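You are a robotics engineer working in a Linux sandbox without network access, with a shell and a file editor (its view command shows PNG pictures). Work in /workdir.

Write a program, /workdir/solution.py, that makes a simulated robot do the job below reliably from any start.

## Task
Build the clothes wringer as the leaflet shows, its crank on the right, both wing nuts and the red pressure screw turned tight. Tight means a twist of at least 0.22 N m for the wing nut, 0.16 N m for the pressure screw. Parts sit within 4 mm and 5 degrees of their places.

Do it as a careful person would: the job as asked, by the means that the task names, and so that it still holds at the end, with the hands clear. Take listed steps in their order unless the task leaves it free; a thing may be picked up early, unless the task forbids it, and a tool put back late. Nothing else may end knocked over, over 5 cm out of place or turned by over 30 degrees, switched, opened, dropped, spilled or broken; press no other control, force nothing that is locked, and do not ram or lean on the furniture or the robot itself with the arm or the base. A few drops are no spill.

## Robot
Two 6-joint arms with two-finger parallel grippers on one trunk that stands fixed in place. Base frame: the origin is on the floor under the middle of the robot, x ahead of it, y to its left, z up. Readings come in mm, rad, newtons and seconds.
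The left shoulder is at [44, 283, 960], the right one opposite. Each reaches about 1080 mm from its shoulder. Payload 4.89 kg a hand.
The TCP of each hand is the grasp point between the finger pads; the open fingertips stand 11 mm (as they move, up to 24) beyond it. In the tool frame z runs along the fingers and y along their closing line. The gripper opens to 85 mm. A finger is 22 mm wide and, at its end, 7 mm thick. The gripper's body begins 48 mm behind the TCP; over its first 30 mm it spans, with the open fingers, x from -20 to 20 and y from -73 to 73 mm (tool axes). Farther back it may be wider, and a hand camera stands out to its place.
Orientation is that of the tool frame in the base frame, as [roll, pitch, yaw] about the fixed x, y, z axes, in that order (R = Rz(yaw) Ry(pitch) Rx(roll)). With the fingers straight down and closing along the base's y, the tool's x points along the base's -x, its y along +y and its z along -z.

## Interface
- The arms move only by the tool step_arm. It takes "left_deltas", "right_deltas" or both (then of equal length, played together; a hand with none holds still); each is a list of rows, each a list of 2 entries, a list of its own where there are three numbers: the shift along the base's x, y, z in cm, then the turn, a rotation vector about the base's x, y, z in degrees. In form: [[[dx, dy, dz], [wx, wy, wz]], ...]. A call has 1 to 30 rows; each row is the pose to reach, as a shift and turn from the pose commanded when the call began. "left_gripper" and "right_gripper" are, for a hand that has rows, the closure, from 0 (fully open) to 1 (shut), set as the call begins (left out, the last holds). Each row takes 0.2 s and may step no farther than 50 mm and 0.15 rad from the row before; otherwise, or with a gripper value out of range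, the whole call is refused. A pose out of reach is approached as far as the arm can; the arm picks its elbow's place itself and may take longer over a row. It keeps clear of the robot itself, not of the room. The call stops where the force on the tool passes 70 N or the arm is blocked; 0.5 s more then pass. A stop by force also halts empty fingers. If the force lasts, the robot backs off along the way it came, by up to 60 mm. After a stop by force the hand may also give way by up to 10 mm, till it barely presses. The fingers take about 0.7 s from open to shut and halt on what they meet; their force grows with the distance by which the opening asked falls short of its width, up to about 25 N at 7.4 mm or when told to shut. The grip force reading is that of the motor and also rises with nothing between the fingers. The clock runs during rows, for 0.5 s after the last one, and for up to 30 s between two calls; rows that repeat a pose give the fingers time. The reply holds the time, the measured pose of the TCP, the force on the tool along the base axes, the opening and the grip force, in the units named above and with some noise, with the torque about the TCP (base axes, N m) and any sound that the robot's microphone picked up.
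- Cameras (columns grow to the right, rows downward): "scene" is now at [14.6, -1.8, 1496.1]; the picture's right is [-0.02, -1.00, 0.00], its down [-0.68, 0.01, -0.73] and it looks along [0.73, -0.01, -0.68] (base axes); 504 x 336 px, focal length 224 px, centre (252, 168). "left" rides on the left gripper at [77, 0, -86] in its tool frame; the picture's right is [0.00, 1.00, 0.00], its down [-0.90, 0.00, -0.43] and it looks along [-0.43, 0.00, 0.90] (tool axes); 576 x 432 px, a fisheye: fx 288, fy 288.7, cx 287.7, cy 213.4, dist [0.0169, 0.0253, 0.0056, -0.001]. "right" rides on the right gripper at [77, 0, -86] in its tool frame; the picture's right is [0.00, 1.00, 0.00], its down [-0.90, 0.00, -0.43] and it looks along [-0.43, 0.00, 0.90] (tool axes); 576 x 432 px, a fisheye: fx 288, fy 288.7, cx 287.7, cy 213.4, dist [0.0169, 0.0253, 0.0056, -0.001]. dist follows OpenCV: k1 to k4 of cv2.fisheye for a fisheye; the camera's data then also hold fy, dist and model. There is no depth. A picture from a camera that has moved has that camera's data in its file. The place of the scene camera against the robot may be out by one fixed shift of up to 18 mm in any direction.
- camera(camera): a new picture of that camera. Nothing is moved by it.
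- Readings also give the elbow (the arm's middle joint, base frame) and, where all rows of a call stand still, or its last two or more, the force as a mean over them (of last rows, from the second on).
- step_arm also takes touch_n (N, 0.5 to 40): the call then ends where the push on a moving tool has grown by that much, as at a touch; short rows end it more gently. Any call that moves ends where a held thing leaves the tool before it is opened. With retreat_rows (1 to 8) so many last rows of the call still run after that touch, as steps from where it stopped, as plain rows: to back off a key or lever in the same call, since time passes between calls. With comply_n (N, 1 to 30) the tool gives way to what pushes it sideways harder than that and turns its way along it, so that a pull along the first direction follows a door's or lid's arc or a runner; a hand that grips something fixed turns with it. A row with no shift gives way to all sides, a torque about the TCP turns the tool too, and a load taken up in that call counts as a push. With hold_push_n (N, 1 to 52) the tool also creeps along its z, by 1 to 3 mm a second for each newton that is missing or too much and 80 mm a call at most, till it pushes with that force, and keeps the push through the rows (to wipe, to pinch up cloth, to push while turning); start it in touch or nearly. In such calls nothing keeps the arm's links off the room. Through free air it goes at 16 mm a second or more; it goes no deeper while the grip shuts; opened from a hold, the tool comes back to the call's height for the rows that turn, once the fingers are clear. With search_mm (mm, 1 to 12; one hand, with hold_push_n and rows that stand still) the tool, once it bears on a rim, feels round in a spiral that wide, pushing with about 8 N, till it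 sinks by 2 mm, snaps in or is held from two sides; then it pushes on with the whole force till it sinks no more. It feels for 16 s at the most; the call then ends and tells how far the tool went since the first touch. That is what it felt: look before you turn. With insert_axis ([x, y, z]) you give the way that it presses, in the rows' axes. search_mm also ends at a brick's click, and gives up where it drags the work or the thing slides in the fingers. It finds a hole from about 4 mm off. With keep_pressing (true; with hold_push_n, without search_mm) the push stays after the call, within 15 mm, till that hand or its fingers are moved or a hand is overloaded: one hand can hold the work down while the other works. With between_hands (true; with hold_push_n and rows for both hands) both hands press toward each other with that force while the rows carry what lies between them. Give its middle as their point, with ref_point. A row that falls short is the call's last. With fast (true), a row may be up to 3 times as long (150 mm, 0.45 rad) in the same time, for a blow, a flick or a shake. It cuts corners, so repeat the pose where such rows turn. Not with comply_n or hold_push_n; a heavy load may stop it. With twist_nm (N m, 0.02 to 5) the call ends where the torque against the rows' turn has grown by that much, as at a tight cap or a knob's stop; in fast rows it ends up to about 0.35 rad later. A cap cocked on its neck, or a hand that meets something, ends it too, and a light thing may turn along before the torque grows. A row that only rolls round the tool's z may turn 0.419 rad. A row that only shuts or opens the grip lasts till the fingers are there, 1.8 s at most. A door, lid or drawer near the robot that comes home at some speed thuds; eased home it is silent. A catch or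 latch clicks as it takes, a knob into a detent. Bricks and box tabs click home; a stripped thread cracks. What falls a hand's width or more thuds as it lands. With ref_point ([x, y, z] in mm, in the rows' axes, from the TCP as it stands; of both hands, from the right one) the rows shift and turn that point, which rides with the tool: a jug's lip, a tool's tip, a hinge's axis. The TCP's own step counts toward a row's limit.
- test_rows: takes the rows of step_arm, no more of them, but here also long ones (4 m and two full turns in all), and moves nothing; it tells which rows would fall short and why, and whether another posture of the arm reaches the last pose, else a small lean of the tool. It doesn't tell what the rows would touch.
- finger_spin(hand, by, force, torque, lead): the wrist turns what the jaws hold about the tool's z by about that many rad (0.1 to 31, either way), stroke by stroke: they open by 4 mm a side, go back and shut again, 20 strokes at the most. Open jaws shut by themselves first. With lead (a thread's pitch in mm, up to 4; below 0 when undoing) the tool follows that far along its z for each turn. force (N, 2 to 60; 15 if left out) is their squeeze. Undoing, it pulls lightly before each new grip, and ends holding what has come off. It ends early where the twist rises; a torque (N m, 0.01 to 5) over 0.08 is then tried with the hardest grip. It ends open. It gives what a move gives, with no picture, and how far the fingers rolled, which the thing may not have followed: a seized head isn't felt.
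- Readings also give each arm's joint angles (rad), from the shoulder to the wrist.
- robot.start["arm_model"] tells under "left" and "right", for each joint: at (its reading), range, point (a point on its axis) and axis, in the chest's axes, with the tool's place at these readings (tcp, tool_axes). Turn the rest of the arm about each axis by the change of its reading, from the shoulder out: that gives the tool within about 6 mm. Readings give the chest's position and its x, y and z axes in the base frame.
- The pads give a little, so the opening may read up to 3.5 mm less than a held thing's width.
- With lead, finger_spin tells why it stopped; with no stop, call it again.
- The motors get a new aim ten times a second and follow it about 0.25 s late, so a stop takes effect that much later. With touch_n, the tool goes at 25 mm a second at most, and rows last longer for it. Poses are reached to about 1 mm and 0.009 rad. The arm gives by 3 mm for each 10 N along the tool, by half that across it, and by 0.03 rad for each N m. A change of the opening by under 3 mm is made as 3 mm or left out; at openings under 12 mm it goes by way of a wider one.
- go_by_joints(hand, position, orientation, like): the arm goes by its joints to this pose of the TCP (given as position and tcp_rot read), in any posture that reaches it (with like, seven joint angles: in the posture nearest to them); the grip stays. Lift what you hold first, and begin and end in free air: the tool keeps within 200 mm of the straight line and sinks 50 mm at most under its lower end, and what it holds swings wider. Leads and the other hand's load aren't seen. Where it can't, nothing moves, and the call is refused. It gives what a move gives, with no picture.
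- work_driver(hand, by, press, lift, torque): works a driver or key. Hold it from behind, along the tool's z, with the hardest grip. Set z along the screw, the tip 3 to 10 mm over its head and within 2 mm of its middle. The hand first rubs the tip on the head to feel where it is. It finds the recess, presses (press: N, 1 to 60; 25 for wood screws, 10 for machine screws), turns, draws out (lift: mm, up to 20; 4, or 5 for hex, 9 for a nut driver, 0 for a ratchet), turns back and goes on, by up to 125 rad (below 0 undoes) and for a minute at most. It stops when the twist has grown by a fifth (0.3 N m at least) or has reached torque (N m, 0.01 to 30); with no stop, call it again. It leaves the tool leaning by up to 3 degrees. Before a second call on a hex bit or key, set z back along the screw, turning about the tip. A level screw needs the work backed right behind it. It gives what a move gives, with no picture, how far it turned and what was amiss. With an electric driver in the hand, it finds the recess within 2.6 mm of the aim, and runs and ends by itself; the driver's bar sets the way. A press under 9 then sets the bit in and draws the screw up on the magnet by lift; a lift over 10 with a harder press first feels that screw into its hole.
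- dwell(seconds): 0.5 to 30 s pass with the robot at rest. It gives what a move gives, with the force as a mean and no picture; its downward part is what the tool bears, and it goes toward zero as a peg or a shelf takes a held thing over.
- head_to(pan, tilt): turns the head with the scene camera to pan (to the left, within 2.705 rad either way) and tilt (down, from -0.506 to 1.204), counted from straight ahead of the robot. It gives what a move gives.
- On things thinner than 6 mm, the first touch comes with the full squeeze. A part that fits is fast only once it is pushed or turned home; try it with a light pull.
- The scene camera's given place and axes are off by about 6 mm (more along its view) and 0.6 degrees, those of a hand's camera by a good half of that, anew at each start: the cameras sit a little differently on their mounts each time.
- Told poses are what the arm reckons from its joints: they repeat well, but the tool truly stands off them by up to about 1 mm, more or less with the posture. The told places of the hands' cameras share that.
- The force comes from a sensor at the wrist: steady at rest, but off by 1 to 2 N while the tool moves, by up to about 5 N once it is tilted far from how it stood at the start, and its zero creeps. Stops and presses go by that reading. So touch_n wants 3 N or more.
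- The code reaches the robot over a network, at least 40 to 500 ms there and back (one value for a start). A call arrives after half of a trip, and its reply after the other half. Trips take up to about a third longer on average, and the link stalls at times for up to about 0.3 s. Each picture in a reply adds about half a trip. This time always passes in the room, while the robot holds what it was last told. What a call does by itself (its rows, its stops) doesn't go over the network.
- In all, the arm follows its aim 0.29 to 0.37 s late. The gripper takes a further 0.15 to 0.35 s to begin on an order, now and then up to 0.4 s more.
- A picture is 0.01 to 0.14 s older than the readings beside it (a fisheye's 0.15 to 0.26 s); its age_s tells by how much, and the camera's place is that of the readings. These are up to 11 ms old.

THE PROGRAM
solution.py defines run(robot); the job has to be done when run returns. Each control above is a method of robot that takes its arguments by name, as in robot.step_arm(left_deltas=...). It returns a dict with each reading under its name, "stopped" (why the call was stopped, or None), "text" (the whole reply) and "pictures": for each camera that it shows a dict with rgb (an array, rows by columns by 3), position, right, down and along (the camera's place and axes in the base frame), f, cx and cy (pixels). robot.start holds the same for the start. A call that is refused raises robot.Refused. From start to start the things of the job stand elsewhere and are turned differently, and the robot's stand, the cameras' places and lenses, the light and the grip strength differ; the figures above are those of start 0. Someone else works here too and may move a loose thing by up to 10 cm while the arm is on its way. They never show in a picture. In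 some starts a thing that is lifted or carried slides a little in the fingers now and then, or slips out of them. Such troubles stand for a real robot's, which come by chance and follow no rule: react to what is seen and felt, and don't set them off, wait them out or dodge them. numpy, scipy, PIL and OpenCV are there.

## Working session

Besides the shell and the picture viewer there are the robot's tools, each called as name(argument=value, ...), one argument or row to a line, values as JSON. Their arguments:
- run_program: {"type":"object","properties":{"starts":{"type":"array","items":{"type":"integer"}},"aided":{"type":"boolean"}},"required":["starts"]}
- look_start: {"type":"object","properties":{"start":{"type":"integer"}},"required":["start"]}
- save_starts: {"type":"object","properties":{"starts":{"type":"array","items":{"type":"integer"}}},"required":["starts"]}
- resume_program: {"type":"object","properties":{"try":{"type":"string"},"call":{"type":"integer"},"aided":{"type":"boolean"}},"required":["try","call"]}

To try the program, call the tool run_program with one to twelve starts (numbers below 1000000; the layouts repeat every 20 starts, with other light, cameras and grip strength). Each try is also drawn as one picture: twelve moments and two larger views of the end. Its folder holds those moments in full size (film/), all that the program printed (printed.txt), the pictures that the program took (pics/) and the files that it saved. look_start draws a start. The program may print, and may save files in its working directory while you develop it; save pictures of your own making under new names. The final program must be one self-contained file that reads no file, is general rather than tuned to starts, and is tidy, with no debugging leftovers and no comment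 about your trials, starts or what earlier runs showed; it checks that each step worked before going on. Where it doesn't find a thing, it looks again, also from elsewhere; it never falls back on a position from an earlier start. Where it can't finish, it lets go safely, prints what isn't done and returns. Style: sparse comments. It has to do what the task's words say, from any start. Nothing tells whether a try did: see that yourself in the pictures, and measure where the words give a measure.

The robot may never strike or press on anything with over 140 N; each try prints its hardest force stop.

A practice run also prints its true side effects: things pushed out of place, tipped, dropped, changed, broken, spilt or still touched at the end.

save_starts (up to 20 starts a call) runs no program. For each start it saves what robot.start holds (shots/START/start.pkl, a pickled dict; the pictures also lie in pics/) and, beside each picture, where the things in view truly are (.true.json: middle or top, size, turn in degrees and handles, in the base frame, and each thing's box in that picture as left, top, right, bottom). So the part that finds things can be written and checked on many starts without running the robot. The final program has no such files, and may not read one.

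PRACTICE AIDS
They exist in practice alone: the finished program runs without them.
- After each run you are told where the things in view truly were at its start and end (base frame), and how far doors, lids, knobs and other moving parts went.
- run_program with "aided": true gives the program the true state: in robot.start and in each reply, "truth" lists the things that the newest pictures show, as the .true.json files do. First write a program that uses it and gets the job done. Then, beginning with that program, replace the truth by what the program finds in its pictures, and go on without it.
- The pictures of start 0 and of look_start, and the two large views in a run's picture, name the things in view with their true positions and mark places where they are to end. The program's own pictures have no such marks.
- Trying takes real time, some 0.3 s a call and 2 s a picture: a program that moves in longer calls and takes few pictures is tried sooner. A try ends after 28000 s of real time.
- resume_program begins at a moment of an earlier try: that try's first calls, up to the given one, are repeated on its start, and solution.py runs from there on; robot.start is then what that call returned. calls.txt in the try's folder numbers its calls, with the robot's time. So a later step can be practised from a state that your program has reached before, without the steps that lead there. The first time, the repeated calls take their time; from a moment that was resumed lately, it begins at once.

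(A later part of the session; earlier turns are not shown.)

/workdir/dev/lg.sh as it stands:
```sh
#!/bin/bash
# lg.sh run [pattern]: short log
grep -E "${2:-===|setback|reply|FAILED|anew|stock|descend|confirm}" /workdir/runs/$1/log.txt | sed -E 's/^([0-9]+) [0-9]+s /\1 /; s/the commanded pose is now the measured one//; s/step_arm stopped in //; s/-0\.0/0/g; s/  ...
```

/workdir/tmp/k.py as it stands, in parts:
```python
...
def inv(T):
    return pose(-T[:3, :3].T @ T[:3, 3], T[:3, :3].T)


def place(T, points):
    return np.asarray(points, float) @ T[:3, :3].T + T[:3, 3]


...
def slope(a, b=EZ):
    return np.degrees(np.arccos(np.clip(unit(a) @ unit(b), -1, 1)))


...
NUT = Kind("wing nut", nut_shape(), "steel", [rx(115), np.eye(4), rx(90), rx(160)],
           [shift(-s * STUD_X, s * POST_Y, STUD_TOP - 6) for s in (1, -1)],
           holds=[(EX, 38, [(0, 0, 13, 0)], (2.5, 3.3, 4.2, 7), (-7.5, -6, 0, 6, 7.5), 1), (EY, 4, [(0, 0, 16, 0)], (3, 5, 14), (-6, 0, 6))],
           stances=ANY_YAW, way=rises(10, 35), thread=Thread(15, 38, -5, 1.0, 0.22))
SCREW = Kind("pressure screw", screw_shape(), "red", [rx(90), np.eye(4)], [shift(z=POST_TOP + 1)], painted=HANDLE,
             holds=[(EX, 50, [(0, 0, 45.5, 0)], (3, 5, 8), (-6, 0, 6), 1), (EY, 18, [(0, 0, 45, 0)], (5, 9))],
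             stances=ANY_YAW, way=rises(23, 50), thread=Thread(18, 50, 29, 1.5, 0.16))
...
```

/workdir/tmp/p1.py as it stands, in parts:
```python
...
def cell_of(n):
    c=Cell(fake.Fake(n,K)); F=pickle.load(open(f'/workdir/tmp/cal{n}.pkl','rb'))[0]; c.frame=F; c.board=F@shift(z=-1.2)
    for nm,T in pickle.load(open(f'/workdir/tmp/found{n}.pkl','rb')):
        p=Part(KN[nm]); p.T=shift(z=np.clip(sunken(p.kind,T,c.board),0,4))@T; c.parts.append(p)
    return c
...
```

```bash
cd /workdir; cat src/e_search.py
```

```text
# ---------------------------------------------------------------- finding things

# For each colour, the middle and the spread of its tints.
TINTS = {"board": ((0.01, 0.01, -0.03), (0.035, 0.05, 0.2)), "shade": ((-0.05, -0.05, -0.55), (0.05, 0.08, 0.35)),
         "table": ((-0.39, -0.25, 0.4), (0.035, 0.035, 0.3)), "pale": ((-0.04, 0.04, 0.38), (0.04, 0.06, 0.17)),
         "walnut": ((0.14, -0.02, -0.7), (0.09, 0.12, 0.45)), "brass": ((0.03, 0.7, -0.45), (0.13, 0.28, 0.5)),
         "red": ((0.67, -0.25, -0.25), (0.15, 0.1, 0.4)), "steel": ((-0.22, -0.31, 0.1), (0.055, 0.07, 0.45)),
         "white": ((-0.22, -0.27, 0.68), (0.03, 0.04, 0.15)), "slate": ((-0.29, -0.36, -0.18), (0.04, 0.05, 0.22)),
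         "navy": ((-0.31, -0.48, -0.75), (0.07, 0.1, 0.4)), "green": ((-0.68, -0.12, -0.4), (0.13, 0.06, 0.3))}
GREYS = ("steel", "white", "slate", "navy")


def colour_map(view, board, colour):
    """For each pixel, the chance that it shows this colour; None where the view shows too little of the board."""
    if view.likely is None:
        tints = view.tints(board)
        if tints is None:
            return None
        view.likely = {name: (1 + (((tints - np.float32(middle)) / np.float32(spread)) ** 2).sum(2) / 4) ** -3.5
                       / np.float32(np.prod(spread)) for name, (middle, spread) in TINTS.items()}
    rivals = [name for name in TINTS if name == colour or name not in GREYS or colour != "steel"]
    return view.likely[colour] / (sum(view.likely[name] for name in rivals) + 0.3)


def match(kind, T, views, board, others, shifts=np.zeros((1, 3))):
    """How well the part's edges and outline agree with the pictures at T, for each of the shifts."""
    total, weight, back = np.zeros(len(shifts)), 1e-6, inv(T)
    for view in views:
        index, points, pixels, normals = view.edges_of(kind.shape, T, others)
        trust = len(index) / (len(index) + 12)
        some = slice(None, None, len(index) // 90 + 1)
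        index, points, pixels, normals = index[some], points[some], pixels[some], normals[some]
        if len(index) < 8:
            continue
        moved = view.project(points + shifts[:, None])
        doubled = np.c_[normals[:, 0] ** 2 - normals[:, 1] ** 2, 2 * normals[:, 0] * normals[:, 1]]
        score = (sample(view.flow, moved) * doubled).sum(2) @ kind.shape.shares[index] / kind.shape.shares[index].sum()
        colour = None if board is None else colour_map(view, board, kind.colour)
        if colour is not None:
            aside = np.vstack([-2.5 * normals, 2.5 * normals])
            ends, eye = place(back, view.eye + view.rays(np.tile(pixels, (2, 1)) + aside)), place(back, view.eye)
            inner, outer = kind.painted.blocks(eye, ends, True), ~kind.shape.blocks(eye, ends, True)
            contrast = inner / (inner.sum() + 2) - outer / (outer.sum() + 2)
            score += 0.5 * sample(colour, np.tile(moved, (1, 2, 1)) + aside) @ contrast
        nearness = trust / np.linalg.norm(points.mean(0) - view.eye)
        total, weight = total + nearness * trust * score, weight + nearness
    return total / weight


def leanings(kind, middle, board):
    """Level, and tipped over the edges of the board that are near."""
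    x, y, _ = place(inv(board), middle)
    edges = [(x - BOARD_FRONT, -EX), (105 - x, EX), (390 - y, EY), (390 + y, -EY)]
    near = [board[:3, :3] @ out for inward, out in edges if -32 < inward < 8]
    return [np.eye(4)] + [turn(np.cross(EZ, out), degrees) for out in near for degrees in (12, 25)]


def sunken(kind, T, board):
    """How far a part at this pose reaches into the board or the table."""
    points = place(inv(board) @ T, kind.shape.points)
    on_board = (points[:, 0] > BOARD_FRONT + 1.5) & (points[:, 0] < 105) & (np.abs(points[:, 1]) < 388.5)
    return np.max(np.where(on_board, 0, -BOARD_THICKNESS) - points[:, 2])


def resting(kind, R, middle, board):
    """The pose with this attitude that has its middle over the given point and lies on the board or the table."""
    T = pose(np.zeros(3), R[:3, :3])
    T[:3, 3] = middle - place(T, kind.painted.middle)
    return shift(z=sunken(kind, T, board)) @ T


def refine(kind, T, views, others=(), reaches=(5, 3, 2, 1.5), spread=(6, 6, 6, 0.12, 0.12, 0.2)):
    body = Body(kind.shape, T, spread)
    fit([body], [view.but() for view in views], others, reaches)
    return body


def footprint(shape, T, points):
    """Which of the points lie straight under or over the shape."""
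    middle, back = place(T, shape.middle), inv(T)
    under = np.abs(points - middle)[:, :2].max(1) < np.linalg.norm(shape.half)
    under[under] = shape.blocks(place(back, middle + 1e4 * EZ), place(back, points[under]), True)
    return under


def mosaic(views, board, grid, colours):
    """How much of these colours the pictures show at the points of the grid; near and steep views count most."""
    total, weight = np.zeros(len(grid)), 0.02
    for view in views:
        if colour_map(view, board, colours[0]) is not None:
            sight, pixels = view.eye - grid, view.project(grid)
            w = (300 * sight[:, 2] / (sight * sight).sum(1)) ** 2 * sample(view.clear, pixels) * view.inside(pixels)
            total, weight = total + w * sample(sum(colour_map(view, board, c) for c in colours), pixels), weight + w
    return np.float32(total / weight)


def seeds(kind, views, board, known, count):
    """The likeliest places and headings of a part, from the pictures laid over each other on the table."""
    step = 3
    xs, ys = np.arange(-320, 140, step), np.arange(-560, 560, step)
    grid = place(board, box(xs, ys, [0]))
    taken = np.any([footprint(shape, T, grid) for shape, T in known], 0).reshape(len(xs), -1)
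    taken = cv2.dilate(np.float32(taken), np.ones((3, 3)))
    ground = mosaic(views, board, grid, ["board", "shade", "table", "pale"]).reshape(taken.shape)
    ground = np.maximum(ground, 0.8 * taken)
    reach = int(np.linalg.norm(kind.shape.half) / step) + 6
    cells = np.arange(-reach, reach + 1) * step
    mean = lambda image, kernel: cv2.filter2D(image, -1, kernel / kernel.sum(), borderType=cv2.BORDER_REPLICATE)
    scores, labels = [], []
    for rest in kind.rests[:1 if kind.long else 2]:
        lying = rest @ shift(*-kind.painted.middle)
        height = -place(lying, kind.shape.corners)[:, 2].min()
        evidence = mosaic(views, board, grid + height * EZ, [kind.colour]).reshape(taken.shape) * (1 - taken)
        outline = np.float32(footprint(kind.painted, lying, box(cells, cells, [0]))).reshape(len(cells), -1)
        for degrees in range(0, 180, 3 if kind.long else 30):
            inner = cv2.warpAffine(outline, cv2.getRotationMatrix2D((reach, reach), degrees, 1), outline.shape)
            outer = cv2.dilate(inner, np.ones((9, 9))) - cv2.dilate(inner, np.ones((3, 3)))
            stands_out = mean(evidence, inner) - 0.8 * mean(evidence, outer)
            scores.append(stands_out * np.abs(mean(ground, outer)) ** (0.5 if kind.long else 2))
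            labels.append((height, heading(board) + degrees))
    scores, best, found = np.array(scores), np.max(scores, 0), []
    for _ in range(count):
        i, j = np.unravel_index(best.argmax(), best.shape)
        height, yaw = labels[scores[:, i, j].argmax()]
        found.append((best[i, j], place(board, (xs[i], ys[j], height)), yaw))
        claim = (4 * kind.painted.half[0] / step, 20) if kind.long else (16, 16)
        cv2.ellipse(best, ((int(j), int(i)), claim, float(heading(board) - yaw + 90)), -1, -1)
    return found


def best_views(views, point, others, count):
    views = [view for view in views if view.open_to(point[None] + 12 * EZ, others)[0]]
    return sorted(views, key=lambda view: np.sum((view.eye - point) ** 2) ** 1.5 / max(view.eye[2] - point[2], 1) ** 0.5)[:count]


def polish(kind, T, views, board, others):
    """Fits a part that lies near T; returns how well it then agrees with the pictures, and its pose."""
    body = refine(kind, T, views, others, (6, 3, 2) if kind.long else (3, 2))
    if kind.long:
        shifts = np.outer(np.arange(-24, 25, 1.5), body.T[:3, 0])
        best = shifts[match(kind, body.T, views, board, others, shifts).argmax()]
        body = refine(kind, shift(*best) @ body.T, views, others, (3, 2))
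    solid = [(shape, at) for shape, at in others if shape is not FIXTURES]
    buried = clearance(carried(body.T, kind.shape.spheres * (1, 1, 1, 0)), solid, 0)[0] < -4
    shown, whole = (sum(len(view.edges_of(kind.shape, body.T, hiders)[0]) for view in views) for hiders in (others, ()))
    score = match(kind, body.T, views, board, others)[0] + body.support * body.count / (body.count + 30)
    return score * min(1, 1.5 * shown / max(whole, 1)) - buried, body.T


def examine(kind, spot, yaw, views, board, others):
    """Tries the attitudes that a part may have at a spot; returns the best one's score and pose."""
    views, turns = best_views(views, spot, others, 5 if kind.long else 3), 180 * (3 - len(kind.twins))
    attitudes = []
    for k, rest in enumerate(kind.rests):
        odd = 0.06 * (k > 0)
        if kind.long:
            attitudes += [(odd + abs(roll) / 400, rz(yaw + half) @ rx(roll) @ rest) for half in range(0, turns, 180)
                          for roll in ((0,) if kind.colour == "white" else (0, -16, 16))]
        else:
            attitudes += [(odd, lean @ rz(degrees) @ rest) for lean in leanings(kind, spot, board)
                          for degrees in range(0, turns if abs(rest[2, 2]) > 0.99 else 360, 15)]
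    across = np.linspace(-7.5, 7.5, 7)
    shifts, tried = box(across, across, (-2, 3, 8) if kind.long else (-6, -2, 2)), []
    for odd, R in attitudes:
        T = resting(kind, R, spot, board)
        scores = match(kind, T, views, board, others, shifts)
        tried.append((scores.max() - odd, odd, shift(*shifts[scores.argmax()]) @ T))
    tried.sort(key=lambda t: -t[0])
    fitted = [(odd, *polish(kind, T, views, board, others)) for _, odd, T in tried[:3 if kind.long else 8]]
    return max(fitted, key=lambda f: f[1] - 2 * f[0])[1:]


def identify(kinds, views, board, known):
    """Finds parts of one colour anywhere on the table; returns a score and a pose for each."""
    spots = seeds(kinds[0], views, board, known, len(kinds) + (1 if kinds[0].long else 4))
    spots = [s for k, s in enumerate(spots) if k < len(kinds) or s[0] > 0.5 * spots[len(kinds) - 1][0]]
    others = known + [(FIXTURES, board)]
    found = {kind: [examine(kind, spot, yaw, views, board, others) for _, spot, yaw in spots] for kind in set(kinds)}

    def merit(order):
        middles = [place(found[kind][k][1], kind.painted.middle) for kind, k in zip(kinds, order)]
        twice = len(middles) > 1 and np.linalg.norm(middles[0] - middles[1]) < 15
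        return sum(found[kind][k][0] + spots[k][0] for kind, k in zip(kinds, order)) - twice

    return [found[kind][k] for kind, k in zip(kinds, max(itertools.permutations(range(len(spots)), len(kinds)), key=merit))]


def find_frame(views):
    """Finds the frame by its two green posts; returns it as a fitted body."""
    step, up = 5, np.outer(np.arange(60, 175, 14), EZ)
    xs, ys = np.arange(500, 1150, step), np.arange(-480, 480, step)
    greens = [cv2.GaussianBlur(np.log((view.rgb[..., 1] + 6.0) / (view.rgb[..., 0] + 6.0)), (0, 0), 1.5) for view in views]
    options = []
    for z in range(720, 790, 10):
        feet = box(xs, ys, [z])
        posts = sum(np.clip(sample(np.float32(green), view.project(feet[:, None] + up)), -0.3, 0.8).mean(1)
                    for view, green in zip(views, greens))
        posts = cv2.blur(np.float32(posts).reshape(len(xs), -1), (3, 5))
        posts -= cv2.blur(posts, (15, 15))
        for yaw in range(-40, 41, 2):
            i, j = np.round(place(rz(yaw), (0, POST_Y / step, 0))[:2]).astype(int)
            pairs = np.minimum(np.roll(posts, (i, j), (0, 1)), np.roll(posts, (-i, -j), (0, 1)))
            i, j = np.unravel_index(pairs.argmax(), pairs.shape)
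            options.append((pairs.max(), shift(xs[i], ys[j], z) @ rz(yaw)))
    options.sort(key=lambda option: -option[0])
    across, bodies = np.linspace(-15, 15, 11), []
    for _, T in options[:6]:
        shifts = box(across, across, (-12, -6, 0, 6, 12))
        T = shift(*shifts[match(STAND, T, views, None, (), shifts).argmax()]) @ T
        bodies.append(Body(FRAME, T, (10, 10, 10, 0.002, 0.002, 0.1)))
        fit(bodies[-1:], [view.but(play=(3, 0.006)) for view in views], reaches=(8, 5, 3, 2))
    return max(bodies, key=lambda body: body.support)


def calibrate(frame, views):
    """Finds the frame's pose and each camera's place on its mount, from pictures of the frame and the pads."""
    body = Body(FRAME, frame, (8, 8, 5, 0.002, 0.002, 0.03), views=views)
    mounts, across = {view.name: np.eye(4) for view in views}, np.linspace(-16, 16, 17)
    for view in views:
        shifts = box(across, across, [0]) @ view.T[:3, :3].T
        scores = match(STAND, frame, [view], None, (), shifts) - 0.002 * np.linalg.norm(shifts, axis=1)
        view.T = shift(*-shifts[scores.argmax()]) @ view.T
    for play, reaches in (((5, 0.004), (4, 3)), ((1, 0.002), (4, 3)), ((0.4, 0.001), (6, 4, 3)), ((0.4, 0.001), (2, 1.5))):
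        pads = []
        for view in views:
            view.play = play
            if play[0] < 1:
                bare = view.but(T=view.rest, blockers=[], play=(1e-3, 1e-6))
                pads.append(Body(pads_shape(view.width), view.tool, [0.15] * 3 + [1e-3] * 3, views=[bare]))
        found = fit([body] + pads, views + [pad.views[0] for pad in pads], reaches=reaches, mounts=True)
        mounts = {name: mounts[name] @ found[name] for name in mounts}
        for view in views:
            view.rest = view.rest @ found[view.name]
    return body, mounts
```

```bash
cd /workdir; cat src/c_vision.py; grep -nE '^(def |class |    def |[A-Z_, ]+ = )' src/a_geom.py src/d_kin.py | cut -d: -f3- ; sed -n '/^def strain/,$p' src/d_kin.py
```

```text
# ---------------------------------------------------------------- pictures and model fitting

MOUNT_PLAY = (3, 3, 5, 0.006, 0.006, 0.006)


class View:
    """One picture. hands: the opening and pose of its own hand and of the other one.
    play: how far its camera may stand off its reckoned place, rest (mm, rad)."""

    def __init__(self, picture, name, mount, hands):
        axes = np.c_[picture["right"], picture["down"], picture["along"]]
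        self.T = self.rest = pose(picture["position"], Rotation.from_matrix(axes).as_matrix()) @ mount
        self.name, self.play, (self.width, self.tool) = name, (0.25, 0.0006), hands[0]
        self.blockers = [(hand_shape(round(width)), T) for width, T in hands]
        self.focal = np.array([picture["f"], picture.get("fy", picture["f"])])
        self.centre = np.array([picture["cx"], picture["cy"]]) - 0.5
        self.lens = picture.get("dist")
        self.rgb = np.ascontiguousarray(picture["rgb"], np.uint8)
        self.size, self.likely = np.array(self.rgb.shape[1::-1]), None

    def but(self, **changes):
        twin = copy.copy(self)
        vars(twin).update(changes)
        return twin

    @property
    def eye(self):
        return self.T[:3, 3]

    def bent(self, angle):
        k, a2 = self.lens, angle * angle
        return 1 + a2 * (k[0] + a2 * (k[1] + a2 * (k[2] + a2 * k[3])))

    def project(self, points):
        p = (points - self.eye) @ self.T[:3, :3]
        if self.lens is None:
            scale = 1 / np.maximum(p[..., 2], 1)
        else:
            r = np.hypot(p[..., 0], p[..., 1]) + 1e-9
            angle = np.minimum(np.arctan2(r, p[..., 2]), 1.5)
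            scale = angle * self.bent(angle) / r
        return p[..., :2] * scale[..., None] * self.focal + self.centre

    def rays(self, pixels):
        xy = (np.asarray(pixels, float) - self.centre) / self.focal
        z = np.ones(xy.shape[:-1] + (1,))
        if self.lens is not None:
            angle = r = np.linalg.norm(xy, axis=-1, keepdims=True) + 1e-9
            for _ in range(8):
                angle = r / self.bent(angle)
            xy, z = xy * np.sin(angle) / r, np.cos(angle)
        return unit(np.concatenate([xy, z], -1) @ self.T[:3, :3].T)

    def on_level(self, pixels, z):
        rays = self.rays(pixels)
        return self.eye + rays * (z - self.eye[2]) / np.minimum(rays[..., 2:], -1e-3)

    def inside(self, pixels, margin=4):
        framed = np.all((pixels > margin) & (pixels < self.size - 1 - margin), -1)
        return framed & (np.linalg.norm(pixels - self.centre, axis=-1) < 0.56 * self.size[0])

    def open_to(self, points, others=()):
        """Which points are in the picture and not hidden by the hands or by the other bodies."""
        free = self.inside(self.project(points))
        for shape, T in self.blockers + list(others):
            if free.any():
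                back = inv(T)
                free[free] = ~shape.blocks(place(back, self.eye), place(back, points[free]))
        return free

    @cached_property
    def tensor(self):
        """Colour structure tensor at twice the resolution, relative to the brightness."""
        image = cv2.resize(self.rgb.astype(np.float32), None, fx=2, fy=2, interpolation=cv2.INTER_CUBIC)
        image = cv2.GaussianBlur(image, (0, 0), 1.1)
        light = 0.4 * cv2.blur(image.mean(2), (9, 9))[..., None] + 50
        gx, gy = (cv2.Sobel(image, -1, *k, scale=25) / light for k in ((1, 0), (0, 1)))
        return np.dstack([(gx * gx).mean(2), (gx * gy).mean(2), (gy * gy).mean(2)])

    @cached_property
    def flow(self):
        """The blurred direction of the edges, as cosine and sine of the doubled angle."""
        xx, xy, yy = np.moveaxis(cv2.resize(self.tensor, self.size, interpolation=cv2.INTER_AREA), -1, 0)
        return cv2.GaussianBlur(np.dstack([xx - yy, 2 * xy]) / (xx + yy + 80)[..., None], (0, 0), 1.2)

    @cached_property
    def clear(self):
        """A mask of the pixels that no hand covers."""
        rows, columns = np.mgrid[2:self.size[1]:4, 2:self.size[0]:4]
        free = self.open_to(self.eye + 330 * self.rays(np.c_[columns.ravel(), rows.ravel()]))
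        return cv2.resize(cv2.erode(np.float32(free).reshape(rows.shape), None), self.size)

    def tints(self, board):
        """Red against green, green against blue and brightness, all relative to the parts board."""
        logs = np.log(cv2.GaussianBlur(np.float32(self.rgb), (0, 0), 0.8) + 6)
        spots = place(board, box(np.linspace(-215, 95, 24), np.linspace(-380, 380, 50), [0]))
        pixels = self.project(spots[self.open_to(spots, [(FRAME, board)])])
        if len(pixels) < 20:
            return None
        tints = logs @ np.float32([[1, 0, 0.33], [-1, 1, 0.33], [0, -1, 0.33]])
        return tints - np.median(sample(tints, pixels), 0)

    def edge_strength(self, pixels, normals):
        xx, xy, yy = np.moveaxis(sample(self.tensor, 2 * pixels + 0.5), -1, 0)
        across = xx * normals[..., 0] ** 2 + 2 * xy * normals[..., 0] * normals[..., 1] + yy * normals[..., 1] ** 2
        return np.sqrt(np.maximum(across - 1.5 * (xx + yy - across), 0))

    def edges_of(self, shape, T, others=()):
        """The visible edge points of a body: their index, place, pixel and normal in the picture."""
        index = shape.seen_edges(place(inv(T), self.eye))
        points = place(T, shape.points[index])
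        free = self.open_to(points, others)
        index, points = index[free], points[free]
        pixels = self.project(points)
        run = self.project(points + 0.5 * shape.tangents[index] @ T[:3, :3].T) - pixels
        length = np.linalg.norm(run, axis=1)
        keep = length > 0.3 * 0.5 * self.focal[0] / np.linalg.norm(points - self.eye, axis=1)
        normals = run[keep, ::-1] * (1, -1) / length[keep, None]
        return index[keep], points[keep], pixels[keep], normals


def sample(image, pixels):
    flat = pixels.reshape(-1, 2).astype(np.float32)
    padded = np.pad(flat, ((0, -len(flat) % 256 + 256), (0, 0))).reshape(-1, 256, 2)
    values = cv2.remap(image, padded, None, cv2.INTER_LINEAR, borderMode=cv2.BORDER_REPLICATE)
    return values.reshape(len(padded) * 256, -1)[:len(flat)].reshape(pixels.shape[:-1] + image.shape[2:])


def find_edges(view, pixels, normals, reach):
    """For each point, the offset along its normal to the likeliest edge, and that edge's weight."""
    steps = np.arange(-reach - 0.5, reach + 0.6, 0.5)
    g = view.edge_strength(pixels[:, None] + steps[:, None] * normals[:, None], normals[:, None])
    before, here, after = g[:, :-2], g[:, 1:-1], g[:, 2:]
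    merit = (here >= before) * (here > after) * here / (here + 12) * np.exp(-(steps[1:-1] / reach) ** 2)
    best = (np.arange(len(g)), merit.argmax(1))
    a, b, c = before[best], here[best], after[best]
    offsets = steps[1:-1][best[1]] + 0.25 * (a - c) / np.minimum(a - 2 * b + c, -1e-6)
    found = merit[best] > 0
    return np.where(found, offsets, 0), found * b * b / (b * b + 25)


class Body:
    """A shape being fitted. spread: how far it may lie from T (three shifts, three turns), reckoned at the pose about."""

    def __init__(self, shape, T, spread, about=None, views=None, weights=1.0):
        self.shape, self.T, self.prior, self.views, self.shares = shape, T, T, views, shape.shares * weights
        about = shift(*T[:3, 3]) if about is None else about
        lever = np.eye(6)
        lever[:3, 3:] = np.cross(np.eye(3), about[:3, 3] - T[:3, 3]).T
        self.stiffness = np.kron(np.eye(2), about[:3, :3]).T @ lever / np.array(spread, float)[:, None]
        self.support, self.count, self.doubt = 0.0, 0.0, np.full(6, np.inf)


def fit(bodies, views, others=(), reaches=(5, 3, 2, 1.5), mounts=False):
    """Moves the bodies, and within their play the cameras, until the model's edges lie on the pictures' edges."""
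    names = sorted({v.name for v in views}) if mounts else []
    count = 6 * (len(bodies) + len(views) + len(names))
    block = lambda k: slice(6 * k, 6 * k + 6)
    lead, x = 6 * len(bodies), np.zeros(count)
    x[lead:lead + 6 * len(views)] = np.ravel([difference(inv(v.rest) @ v.T, np.eye(4)) for v in views])
    stiff = 1 / np.r_[np.repeat([v.play for v in views], 3), MOUNT_PLAY * len(names)]
    for reach in np.repeat(reaches, 2):
        rows, misses, weights, owners = [], [], [], []
        for j, view in enumerate(views):
            shown = [b for b in bodies if b.views is None or view in b.views]
            for body in shown:
                i = bodies.index(body)
                around = [(b.shape, b.T) for b in shown if b is not body] + list(others)
                index, points, pixels, normals = view.edges_of(body.shape, body.T, around)
                if not len(index):
                    continue
                offsets, weight = find_edges(view, pixels, normals, reach)
                g = np.stack([((view.project(points + 0.1 * e) - pixels) * normals).sum(1) for e in np.eye(3)], 1) / 0.1
                J = np.zeros((len(index), count))
                J[:, block(i)] = np.c_[g, np.cross(points - body.T[:3, 3], g)]
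                R = view.T[:3, :3]
                J[:, block(len(bodies) + j)] = -np.c_[g @ R, np.cross(points - view.eye, g) @ R]
                if mounts:
                    J[:, block(len(bodies) + len(views) + names.index(view.name))] = J[:, block(len(bodies) + j)]
                share = body.shares[index]
                rows.append(J)
                misses.append(offsets)
                weights.append(weight * share)
                owners.append(np.c_[np.full(len(index), i), share])
        if not rows:
            break
        J, miss, weight, owner = np.vstack(rows), np.concatenate(misses), np.concatenate(weights), np.vstack(owners)
        H0, pull = np.zeros((count, count)), np.zeros(count)
        H0[lead:, lead:], pull[lead:] = np.diag(stiff ** 2), -stiff ** 2 * x[lead:]
        for i, body in enumerate(bodies):
            H0[block(i), block(i)] = body.stiffness.T @ body.stiffness
            pull[block(i)] = H0[block(i), block(i)] @ difference(body.prior, body.T)
        d = np.zeros(count)
        for scale in (reach, reach / 2, reach / 3, reach / 3):
            w = weight / (1 + ((miss - J @ d) / scale) ** 2) ** 2
            H = (J.T * w) @ J + H0
            d = np.linalg.solve(H, J.T @ (w * miss) + pull)
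        x += d
        doubt = np.sqrt(np.diag(np.linalg.inv(H)))
        for i, body in enumerate(bodies):
            mine = owner[:, 0] == i
            body.T, body.doubt, body.count = nudged(body.T, d[block(i)]), doubt[block(i)], owner[mine, 1].sum()
            body.support = (weight * np.exp(-((miss - J @ d) / 0.9) ** 2))[mine].sum() / max(body.count, 1)
        for j, view in enumerate(views):
            own = x[block(len(bodies) + j)]
            if mounts:
                own = own + x[block(len(bodies) + len(views) + names.index(view.name))]
            view.T = view.rest @ nudged(np.eye(4), own)
    return {name: nudged(np.eye(4), x[block(len(bodies) + len(views) + k)]) for k, name in enumerate(names)}
EX, EY, EZ = np.eye(3)
def unit(v):
def pose(p=(0, 0, 0), R=np.eye(3)):
    T = np.eye(4)
def shift(x=0, y=0, z=0):
def rotation(vector):
def rotvec(R):
def turn(axis, degrees):
def rx(degrees):
def ry(degrees):
def rz(degrees):
def inv(T):
def place(T, points):
def nudged(T, d):
def difference(A, B):
def apart(A, B):
def blend(A, B, share):
def heading(T):
def slope(a, b=EZ):
def box(x, y, z):
def prism(outline, axis, ends):
def rod(axis, profile, at=(0, 0), sides=20):
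def mirrored(axis, *solids):
class Shape:
    def __init__(self, solids, step, rims=()):
    def distance(self, points):
    def gap(self, points):
    def spheres(self):
    def blocks(self, eye, points, through=False):
    def seen_edges(self, eye):
UPPER_ARM, FOREARM, WRIST_SIDE, WRIST_LINK, HAND = 425.0, 392.0, 134.0, 100.0, 242.0
JOINT_LOW = np.array([-1.5, -1.2, 0.25, -1.0, 0.3, -2.95])
JOINT_HIGH = np.array([1.5, 1.85, 2.7, 4.6, 2.84, 2.95])
LEVERS = np.array([900, 900, 600, 350, 300, 150])
DOWN = np.diag([-1.0, 1, -1, 1])
LENS = np.array([77.0, 0, -86])
SIGHT = unit([-0.43, 0, 0.9])
LINK_SPHERES = np.array(
def dot(a, b):
class Linkage:
    def __init__(self, side, root):
    def chain(self, qs):
    def spheres(self, qs, hand):
    def joints(self, tools, slack=0.0):
    def along(self, tools, slack=0.0):
def strain(q):
def carried(poses, spheres):
class Cloud:
    def __init__(self, spheres):
    def gap(self, points):
def clearance(spheres, obstacles, cap=15.0):
def find_path(linkage, start, goal, hand, obstacles, margin=14):
def timed(linkage, qs):
def strain(q):
    """A cost for postures near the stretched elbow, the straight wrist or the end of the last joint."""
    excess = [3 * (0.55 - q[..., 2]), 3 * (abs(q[..., 4] - np.pi / 2) - 1), 2 * (abs(q[..., 5]) - 2.6)]
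    return np.maximum(excess, 0).sum(0)


def carried(poses, spheres):
    poses = np.reshape(poses, (-1, 4, 4))
    centres = spheres[:, :3] @ poses[:, :3, :3].transpose(0, 2, 1) + poses[:, None, :3, 3]
    return np.dstack([centres, np.tile(spheres[:, 3], (len(poses), 1))])


class Cloud:
    """Spheres as an obstacle."""

    def __init__(self, spheres):
        self.centres, self.radii = spheres[:, :3], spheres[:, 3:]
        low, high = (self.centres - self.radii).min(0), (self.centres + self.radii).max(0)
        self.middle, self.half = (low + high) / 2, (high - low) / 2

    def gap(self, points):
        return (cdist(self.centres, points) - self.radii).min(0)


def clearance(spheres, obstacles, cap=15.0):
    """For each set of spheres, its least distance from the obstacles, counted up to cap."""
    flat = spheres.reshape(-1, 4)
    least = np.full(len(flat), float(cap))
    for shape, T in obstacles:
        points = (flat[:, :3] - T[:3, 3]) @ T[:3, :3]
        beyond = np.abs(points - shape.middle) - shape.half
        near = np.flatnonzero(np.maximum(np.maximum(beyond[:, 0], beyond[:, 1]), beyond[:, 2]) - flat[:, 3] < least)
        for k in range(0, len(near), 4000):
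            some = near[k:k + 4000]
            least[some] = np.minimum(least[some], shape.gap(points[some]) - flat[some, 3])
    return least.reshape(spheres.shape[:2]).min(1, initial=cap)


def find_path(linkage, start, goal, hand, obstacles, margin=14):
    """A smooth curve of joint angles that keeps clear of the obstacles, or None."""
    rise, draw_in = np.array([0, -1, 0, -1, 0, 0]), np.array([0, -0.55, 1, 0.45, 0, 0])
    random = np.random.default_rng(0)
    detours = [(k * rise, k * rise) for k in (0, 0.12, 0.25, 0.4)]
    for size in np.linspace(0.3, 1.1, 90):
        detours.append([size * (random.uniform(0, 0.8) * rise + random.uniform(-0.1, 1.3) * draw_in
                                + random.normal(0, (0.2, 0, 0, 0.4, 0.4, 0.5))) for _ in range(2)])
    ends = np.maximum(clearance(linkage.spheres([start, goal], hand), obstacles, margin), -2) - 1.5
    for first, second in detours:
        knots = np.array([start, 0.85 * start + 0.15 * goal + first, 0.15 * start + 0.85 * goal + second, goal])
        span = np.abs(np.diff(knots, axis=0) * LEVERS).sum()
        u = np.linspace(0, 1, int(span / 15) + 8)[:, None]
        qs = np.hstack([(1 - u) ** 3, 3 * u * (1 - u) ** 2, 3 * u * u * (1 - u), u ** 3]) @ knots
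        low, high = np.min([JOINT_LOW, start, goal], 0) - 1e-6, np.max([JOINT_HIGH, start, goal], 0) + 1e-6
        if np.any((qs < low) | (qs > high)):
            continue
        away = [np.linalg.norm((qs - q) * LEVERS, axis=1) for q in (start, goal)]
        needed = np.minimum(margin, np.minimum(*(end + 0.08 * d for end, d in zip(ends, away))))
        if all(np.all(clearance(linkage.spheres(qs[k::6], hand), obstacles, margin) >= needed[k::6])
               for k in (0, 3, 1, 4, 2, 5)):
            return qs
    return None


def timed(linkage, qs):
    """The tool poses, one for each row, that play a curve of joint angles with a soft start and stop."""
    tools = linkage.chain(qs)[0]
    turns = np.linalg.norm(rotvec(tools[1:, :3, :3] @ tools[:-1, :3, :3].transpose(0, 2, 1)), axis=1)
    rows = np.max([np.linalg.norm(np.diff(tools[:, :3, 3], axis=0), axis=1) / 44, turns / 0.135,
                   np.abs(np.diff(qs, axis=0)).max(1) / 0.17], 0)
    clock = np.r_[0, np.cumsum(rows + 1e-9)]
    count = int(clock[-1]) + 3
    pace = np.minimum(np.minimum(np.arange(count) + 1, count - np.arange(count)) * 0.4, 1)
    moments = np.cumsum(pace) / pace.sum() * clock[-1]
    if np.diff(np.r_[0, moments]).max() > 1:
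        moments = np.linspace(0, clock[-1], count + 1)[1:]
    return list(linkage.chain(np.column_stack([np.interp(moments, clock, q) for q in qs.T]))[0])
```

```bash
cd /workdir; for s in 9 15 5; do echo S$s; dev/lg.sh 014_start$s '===|descend|setback' 70 | awk '{printf "%s | ", $0} /===/{print ""}' | sed -E 's/descend //g; s/\([^()]*\) \|/|/g' | cut -c1-260; done; cat tmp/p1.py tmp/p2.py
```

```text
S9
26 === step 0 drip pan | 
55 0.42 (-0.1 -0.4 1.4) | 59 === step 1 wooden bearing | 
89 103.13 (-1.9 0.1 0.7) | 98 103.23 (-3.1 0.6 0.8) | 103 104.75 (-2.0 0 1.1) | 108 85.09 (-2.5 -0.9 0.8) | 113 78.76 (-1.8 0.1 0.2) | 118 91.46 (-2.3 -0.1 1.3) | 119 setback the part does not go in | 136 -0.51 (-3.0 -1.3 2.3) | 140 === step 2 wooden bearing |
169 107.73 (-4.2 0.4 0.7) | 178 108.27 (-2.7 0.1 1.4) | 183 108.27 (-2.7 0.3 0.9) | 188 106.21 (-2.9 -0.1 1.8) | 193 104.87 (-2.3 -0.8 0.8) | 198 106.75 (-2.3 -0.6 1.4) | 199 setback the part does not go in | 216 102.79 (-1.6 -0.5 0.3) | 225 102.72 (-1.3 -1.2 
278 05 (-3.0 0.3 -0.9) | 283 === step 4 plain roller | 
312 -0.65 (0.3 0.2 -1.9) | 316 === step 5 brass bearing | 
346 -1.05 (-1.1 -0.6 2.7) | 350 === step 6 brass bearing | 
379 47.05 (-0.4 -0.4 0.3) | 388 46.17 (-0.2 -0.3 -1.7) | 393 56.43 (-0.8 -0.4 -0.3) | 398 50.26 (2.0 -0.5 0.3) | 403 49.22 (-1.4 -0.9 0.4) | 408 45.79 (-1.8 -1.0 -1.1) | 409 setback the part does not go in | 426 48.58 (-0.5 -0.6 0.1) | 435 56.83 (0.1 -1.1 -0.9
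562 -0.82 (0.5 0.2 -0.9) | 566 === step 8 top bar | 
595 0.68 (0.4 0.2 -2.5) | 
S15
26 === step 0 drip pan | 
55 0.84 (0.2 0.4 0) | 59 === step 1 wooden bearing | 
88 102.00 (1.6 -4.8 3.2) | 97 102.26 (1.5 -4.8 3.7) | 102 103.59 (1.9 -4.3 3.1) | 107 82.76 (1.2 -5.1 3.5) | 112 86.96 (1.8 -4.5 3.2) | 117 104.36 (1.9 -4.5 3.0) | 118 setback the part does not go in | 135 -1.25 (2.1 -4.5 4.0) | 168 103.98 (1.1 1.5 0.2) | 177 
226 103.06 (2.5 0.9 0.4) | 236 103.95 (2.1 1.5 -0.1) | 241 104.31 (1.4 1.4 0) | 246 102.37 (3.5 0.9 -0.1) | 251 43.22 (2.4 0 -0.5) | 256 104.01 (2.0 0.8 1.2) | 257 setback the part does not go in | 274 103.74 (2.5 1.3 0.4) | 283 -1.78 (2.2 1.5 0) | 287 === ste
317 -1.22 (2.9 -5.7 1.6) | 322 === step 4 plain roller | 
351 -1.34 (0.0 -1.3 -2.6) | 355 === step 5 brass bearing | 
384 -0.53 (2.0 1.0 0.5) | 388 === step 6 brass bearing | 
417 39.51 (1.4 0.8 -1.5) | 426 32.35 (1.9 -0.6 -0.9) | 431 56.55 (-0.6 0.1 -0.2) | 436 39.50 (2.9 0.4 -0.9) | 441 29.88 (2.3 0.2 -1.7) | 446 39.90 (2.6 0.5 -0.9) | 447 setback the part does not go in | 464 31.41 (1.2 0.5 -0.5) | 473 29.70 (1.4 0.4 -1.2) | 478 
573 -0.49 (1.7 -1.2 2.5) | 577 === step 8 top bar | 
606 0.51 (0.0 0 0.3) | 
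S5
26 === step 0 drip pan | 
70 0.12 (0.5 0.6 -0.6) | 75 === step 1 wooden bearing | 
105 -0.57 (0.0 -0.4 -2.5) | 109 === step 2 wooden bearing | 
142 -0.86 (0.1 -0.3 -2.5) | 146 === step 3 crank roller | 
175 3.42 (0.4 -0.2 -8.1) | 184 6.60 (0.1 0 -7.7) | 189 8.07 (-1.5 -0.2 -8.2) | 194 7.48 (0.5 -0.2 -7.6) | 199 8.76 (0.2 0 -7.9) | 204 6.45 (0.5 0.1 -7.9) | 205 setback the part does not go in | 222 0.56 (0.3 -0.2 -7.7) | 227 === step 4 plain roller | 
256 -1.11 (0.2 0.3 -4.1) | 261 === step 5 brass bearing | 
291 29.43 (0.0 0.1 -3.2) | 300 56.71 (0.2 0.1 -3.4) | 305 56.81 (0.1 0.2 -3.8) | 310 54.54 (0.1 -0.3 -3.6) | 315 56.14 (-5.4 -0.7 -1.1) | 320 -0.97 (-0.2 0.2 -3.2) | 324 === step 6 brass bearing | 
353 57.51 (-0.3 0.4 -2.8) | 362 57.01 (-0.3 0.4 -3.4) | 367 57.81 (-0.6 0.3 -2.9) | 372 -0.46 (0.1 0.1 -1.6) | 376 === step 7 leaf spring | 
405 22.95 (0.6 2.3 -3.0) | 414 -0.88 (0.3 2.7 -1.2) | 418 === step 8 top bar | 
462 1.04 (1.3 0 -3.3) | 
import sys,time; sys.path[:0]=['/workdir/dev','/workdir/tmp']
from ds import *; import fake,k as K
KN={k.name:k for k in LEAFLET}
def cell_of(n):
    c=Cell(fake.Fake(n,K)); F=pickle.load(open(f'/workdir/tmp/cal{n}.pkl','rb'))[0]; c.frame=F; c.board=F@shift(z=-1.2)
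    for nm,T in pickle.load(open(f'/workdir/tmp/found{n}.pkl','rb')):
        p=Part(KN[nm]); p.T=shift(z=np.clip(sunken(p.kind,T,c.board),0,4))@T; c.parts.append(p)
    return c
def desc(s): return '%s%.0f'%(s.arm.name[0],slope(s.tool[:3,2],-EZ))
if __name__=='__main__':
  only=[a for a in sys.argv[1:] if not a.isdigit()]
  for n in [int(a) for a in sys.argv[1:] if a.isdigit()]:
    c=cell_of(n); line=[]
    for kind in LEAFLET:
        ps=sorted([p for p in c.parts if p.kind is kind],key=lambda p:-p.middle[1])
        for p,seat in zip(ps,kind.seats):
            if not only or kind.name[:2] in only:
                t=time.time(); how,pl=Planner(c,p,c.frame@seat).plan(); t=time.time()-t
                line.append(kind.name[:2]+(':%s%.1f %s>%s'%(how[0].upper(),pl.cost,desc(pl.first),desc(pl.then) if how!='hand' else desc(pl.then[0])+desc(pl.then[1])) if pl else ':NONE')+(' %ds'%t if t>4 else ''))
            p.T=c.frame@seat
    print(n,' | '.join(line),flush=True)
import sys,time,collections; sys.path[:0]=['/workdir/dev','/workdir/tmp']
from p1 import *
NM={id(v):k for k,v in vars(K).items() if isinstance(v,Shape)}; NM.update({id(k.shape):k.name[:5] for k in LEAFLET})
def blame(s):
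    if s.cost<np.inf: return 'ok'
    for tag,Ts,w in (('at',[s.tool],s.grasp.width),('way',strung(s.tool,s.way),s.grasp.width),('open',[s.tool],s.grasp.width+6)):
        qs=s.arm.linkage.along(Ts)
        if qs is None: return tag+':ik'
        S=s.arm.linkage.spheres(qs,hand_spheres(round(w))); d=[clearance(S,[o]).min() for o in s.obstacles]
        if min(d)<0.9: return tag+':'+NM.get(id(s.obstacles[np.argmin(d)][0]),'arm')
    return 'back'
def setup(n,key,idx=0):
    c=cell_of(n)
    for kind in LEAFLET:
        ps=sorted([p for p in c.parts if p.kind is kind],key=lambda p:-p.middle[1])
        for i,(p,seat) in enumerate(zip(ps,kind.seats)):
            if kind.name[:2]==key and i==idx: return c,p,seat
            p.T=c.frame@seat
if __name__=='__main__':
  for a in sys.argv[1:]:
    n,key,idx=(a.split(',')+['0'])[:3]; c,p,seat=setup(int(n),key,int(idx)); P=Planner(c,p,c.frame@seat); print(a,mm(inv(c.frame)@p.T).round(0))
    for nm,tab in (('start',P.starts),('end',P.ends)):
        for arm in c.arms:
            S=[s for (w,_),ss in tab.items() if w is arm for s in ss]; S=S[::len(S)//500+1]; B=[blame(s) for s in S]
            ok=sorted([s for s,b in zip(S,B) if b=='ok'],key=lambda s:s.cost+s.grasp.cost)
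            print(' ',nm,arm.name,len(S),dict(collections.Counter(B).most_common(5)),B.count('ok'),['%.0f%s:%.1f'%(slope(s.tool[:3,2],-EZ),'^v'[int(s.tool[2,0]<0)],s.cost+s.grasp.cost) for s in ok[:4]])
```

```bash
cd /workdir; export OMP_NUM_THREADS=1 OPENBLAS_NUM_THREADS=1; cat dev/ds.py dev/dv.py | cut -c1-260; cat > tmp/p4.py <<'E'
from p2 import *
for n in range(20):
    c=cell_of(n); out=[]
    for p in c.parts:
        if p.kind in (NUT,SCREW):
            L=inv(c.board)@p.T; pts=place(L,p.shape.points); m=place(L,p.shape.middle)
            out.append('%s(%.0f,%.0f) z%.0f..%.0f ax%.0f wx%.0f'%(p.kind.name[0],m[0],m[1],pts[:,2].min(),pts[:,2].max(),slope(L[:3,2]),abs(90-slope(L[:3,0]))))
    print(n,' | '.join(out))
E
cd tmp; python3 p4.py
```

```text
import sys,pickle,glob; sys.path[:0]=['/workdir/tmp','/workdir/dev','/workdir']
from k import *
np.set_printoptions(precision=2,suppress=True,linewidth=170)
def data(n):
    f=sorted(glob.glob(f'/workdir/runs/01[12]_start{n}/data.pkl'))[-1]
    D=pickle.load(open(f,'rb'))
    for d in D: d['picture']['rgb']=cv2.imdecode(d['picture']['rgb'],1)
    return D
def view_of(d,M=None):
    v=View(d['picture'],d['name'],np.eye(4) if M is None else M[d['name']],[d['hands'][k][::-1] for k in sorted(d['hands'],key=lambda k:k!=d['name'])])
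    v.d=d
    return v
def truth_of(D,name):
    out=[]
    for d in D:
        for t in d['truth']:
            if t['name']==name and t not in out: out.append(t)
    return out
def frame_truth(D):
    t=truth_of(D,'wringer frame')[0]; return shift(*t['centre'][:2],749)@rz(t['yaw']+90)
def mm(T): return difference(T,np.eye(4))*[1,1,1,57.3,57.3,57.3]
class Acc:
    """mean displacement of each model edge"""
    def __init__(s,shape): s.s=shape; n=len(shape.points); s.H=np.zeros((n,3,3)); s.b=np.zeros((n,3))
    def add(s,v,T,others=(),reach=2):
        i,P,uv,nn=v.edges_of(s.s,T,others)
        if not len(i): return
        o,w=find_edges(v,uv,nn,reach); g=np.stack([((v.project(P+0.1*e)-uv)*nn).sum(1) for e in T[:3,:3].T],1)/0.1
        w=w/(1+(o/1.0)**2)
        np.add.at(s.H,i,w[:,None,None]*g[:,:,None]*g[:,None]); np.add.at(s.b,i,(w*o)[:,None]*g)
    def report(s,least=50,sel=lambda p:True):
        sh=s.s; key=np.round(np.c_[sh.left,sh.right,(sh.left*sh.points).sum(1),(sh.right*sh.points).sum(1)],1)
        _,lab=np.unique(key,axis=0,return_inverse=True); lab=lab.ravel()
        for k in range(lab.max()+1):
            m=lab==k; H=s.H[m].sum(0)
            if np.trace(H)>least and sel(sh.points[m].mean(0)):
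                d=np.linalg.solve(H+np.eye(3)*np.trace(H)*0.02,s.b[m].sum(0)); print(sh.points[m].mean(0).round(1),'t',sh.tangents[m][0].round(1),'d',d,int(np.trace(H)))
def calibrated(n):
    D=data(n); F,M,Ts=pickle.load(open(f'/workdir/tmp/cal{n}.pkl','rb')); vs=[view_of(d,M) for d in D]
    for v,T in zip(vs,Ts): v.T=T
    return D,F,vs
import sys,pickle; sys.path[:0]=['/workdir/tmp','/workdir/dev','/workdir']
from k import *
import tool
np.set_printoptions(precision=2,suppress=True,linewidth=160)
def Z(d): return turn(EZ,d)
def Y(d): return turn(EY,d)
def X(d): return turn(EX,d)
def cam(v):
    c=dict(position=v.eye,right=v.T[:3,0],down=v.T[:3,1],along=v.T[:3,2],f=v.focal[0],fy=v.focal[1],cx=v.centre[0],cy=v.centre[1],rgb=v.rgb)
    if v.lens is not None: c['dist']=v.lens
    return c
def overlay(v,items,px=400,others=(),pad=12,g=0.7,dots=True):
    """crop round the first item, with model edges"""
    uv=v.project(place(items[0][1],items[0][0].corners))
    lo=np.maximum(uv.min(0)-pad,0).astype(int); hi=np.minimum(uv.max(0)+pad,v.size).astype(int)
    if (hi-lo).min()<4: return np.zeros((10,10,3),np.uint8)
    s=px/(hi-lo).max()
    im=tool.gam(cv2.resize(v.rgb[lo[1]:hi[1],lo[0]:hi[0],::-1],None,fx=s,fy=s,interpolation=cv2.INTER_CUBIC),g)
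    for sh,T in items if dots else []:
        i,P,uv,n=v.edges_of(sh,T,[o for o in list(items)+list(others) if o[1] is not T])
        for p in (uv-lo+0.5)*s-0.5: cv2.circle(im,tuple(np.round(p*16).astype(int)),14,(255,0,255),-1,cv2.LINE_AA,4)
    return im
0 p(-136,-140) z-0..18 ax88 wx1 | w(-187,-53) z-0..18 ax117 wx2 | w(-170,61) z-0..18 ax115 wx3
1 p(-206,-151) z-0..18 ax90 wx0 | w(-150,-49) z-0..18 ax119 wx0 | w(-209,82) z-0..18 ax118 wx1
2 p(-117,-56) z-0..18 ax90 wx1 | w(-163,24) z-0..18 ax117 wx0 | w(-241,-31) z-9..6 ax90 wx17
3 p(-211,-150) z-0..18 ax90 wx1 | w(-162,0) z-0..18 ax116 wx0 | w(-106,44) z-0..17 ax112 wx1
4 p(-253,-107) z-9..14 ax80 wx12 | w(-237,-21) z-6..14 ax116 wx10 | w(-233,47) z-9..8 ax83 wx18
5 p(-235,-79) z-9..16 ax87 wx17 | w(-128,4) z-0..18 ax114 wx3 | w(-180,-40) z-0..24 ax8 wx7
6 p(-174,-152) z-0..18 ax88 wx2 | w(-231,18) z-9..8 ax85 wx20 | w(-109,-54) z-0..18 ax116 wx0
7 p(-180,-62) z-0..18 ax92 wx3 | w(-232,-29) z-9..14 ax160 wx1 | w(-133,20) z-0..18 ax115 wx1
8 p(-212,-96) z-0..18 ax91 wx0 | w(-129,-30) z-0..18 ax115 wx2 | w(-181,20) z-0..22 ax3 wx2
9 p(-180,-108) z3..56 ax7 wx1 | w(-218,28) z-1..18 ax120 wx2 | w(-211,-72) z-0..17 ax115 wx0
10 p(-68,-158) z1..19 ax88 wx1 | w(-248,13) z-9..7 ax93 wx6 | w(-243,-82) z-9..9 ax116 wx1
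11 p(-238,-151) z-0..18 ax90 wx1 | w(-215,24) z-0..17 ax115 wx0 | w(-185,-75) z-0..18 ax116 wx1
12 p(-140,-146) z-2..18 ax97 wx1 | w(-188,-12) z-0..18 ax115 wx1 | w(-166,46) z-0..17 ax115 wx1
13 p(-125,-143) z-0..18 ax89 wx0 | w(-187,50) z-0..19 ax118 wx1 | w(-191,-67) z-0..18 ax114 wx2
14 p(-240,-91) z-9..17 ax80 wx18 | w(-167,22) z-0..15 ax87 wx12 | w(-238,62) z-8..11 ax117 wx2
15 p(-217,-97) z-0..18 ax90 wx1 | w(-154,20) z-0..18 ax116 wx0 | w(-181,-40) z-0..22 ax2 wx2
16 p(-239,-112) z-9..18 ax80 wx20 | w(-129,-18) z-0..18 ax117 wx0 | w(-239,31) z-9..6 ax89 wx17
17 p(-186,-145) z-0..19 ax94 wx4 | w(-132,-0) z-0..18 ax116 wx1 | w(-120,59) z-0..18 ax117 wx0
18 p(-121,-115) z-0..18 ax87 wx3 | w(-173,-71) z-0..17 ax110 wx1 | w(-122,8) z-0..18 ax116 wx1
19 p(-212,-133) z-0..18 ax89 wx1 | w(-181,52) z-0..17 ax113 wx1 | w(-199,-56) z-0..17 ax115 wx0
```

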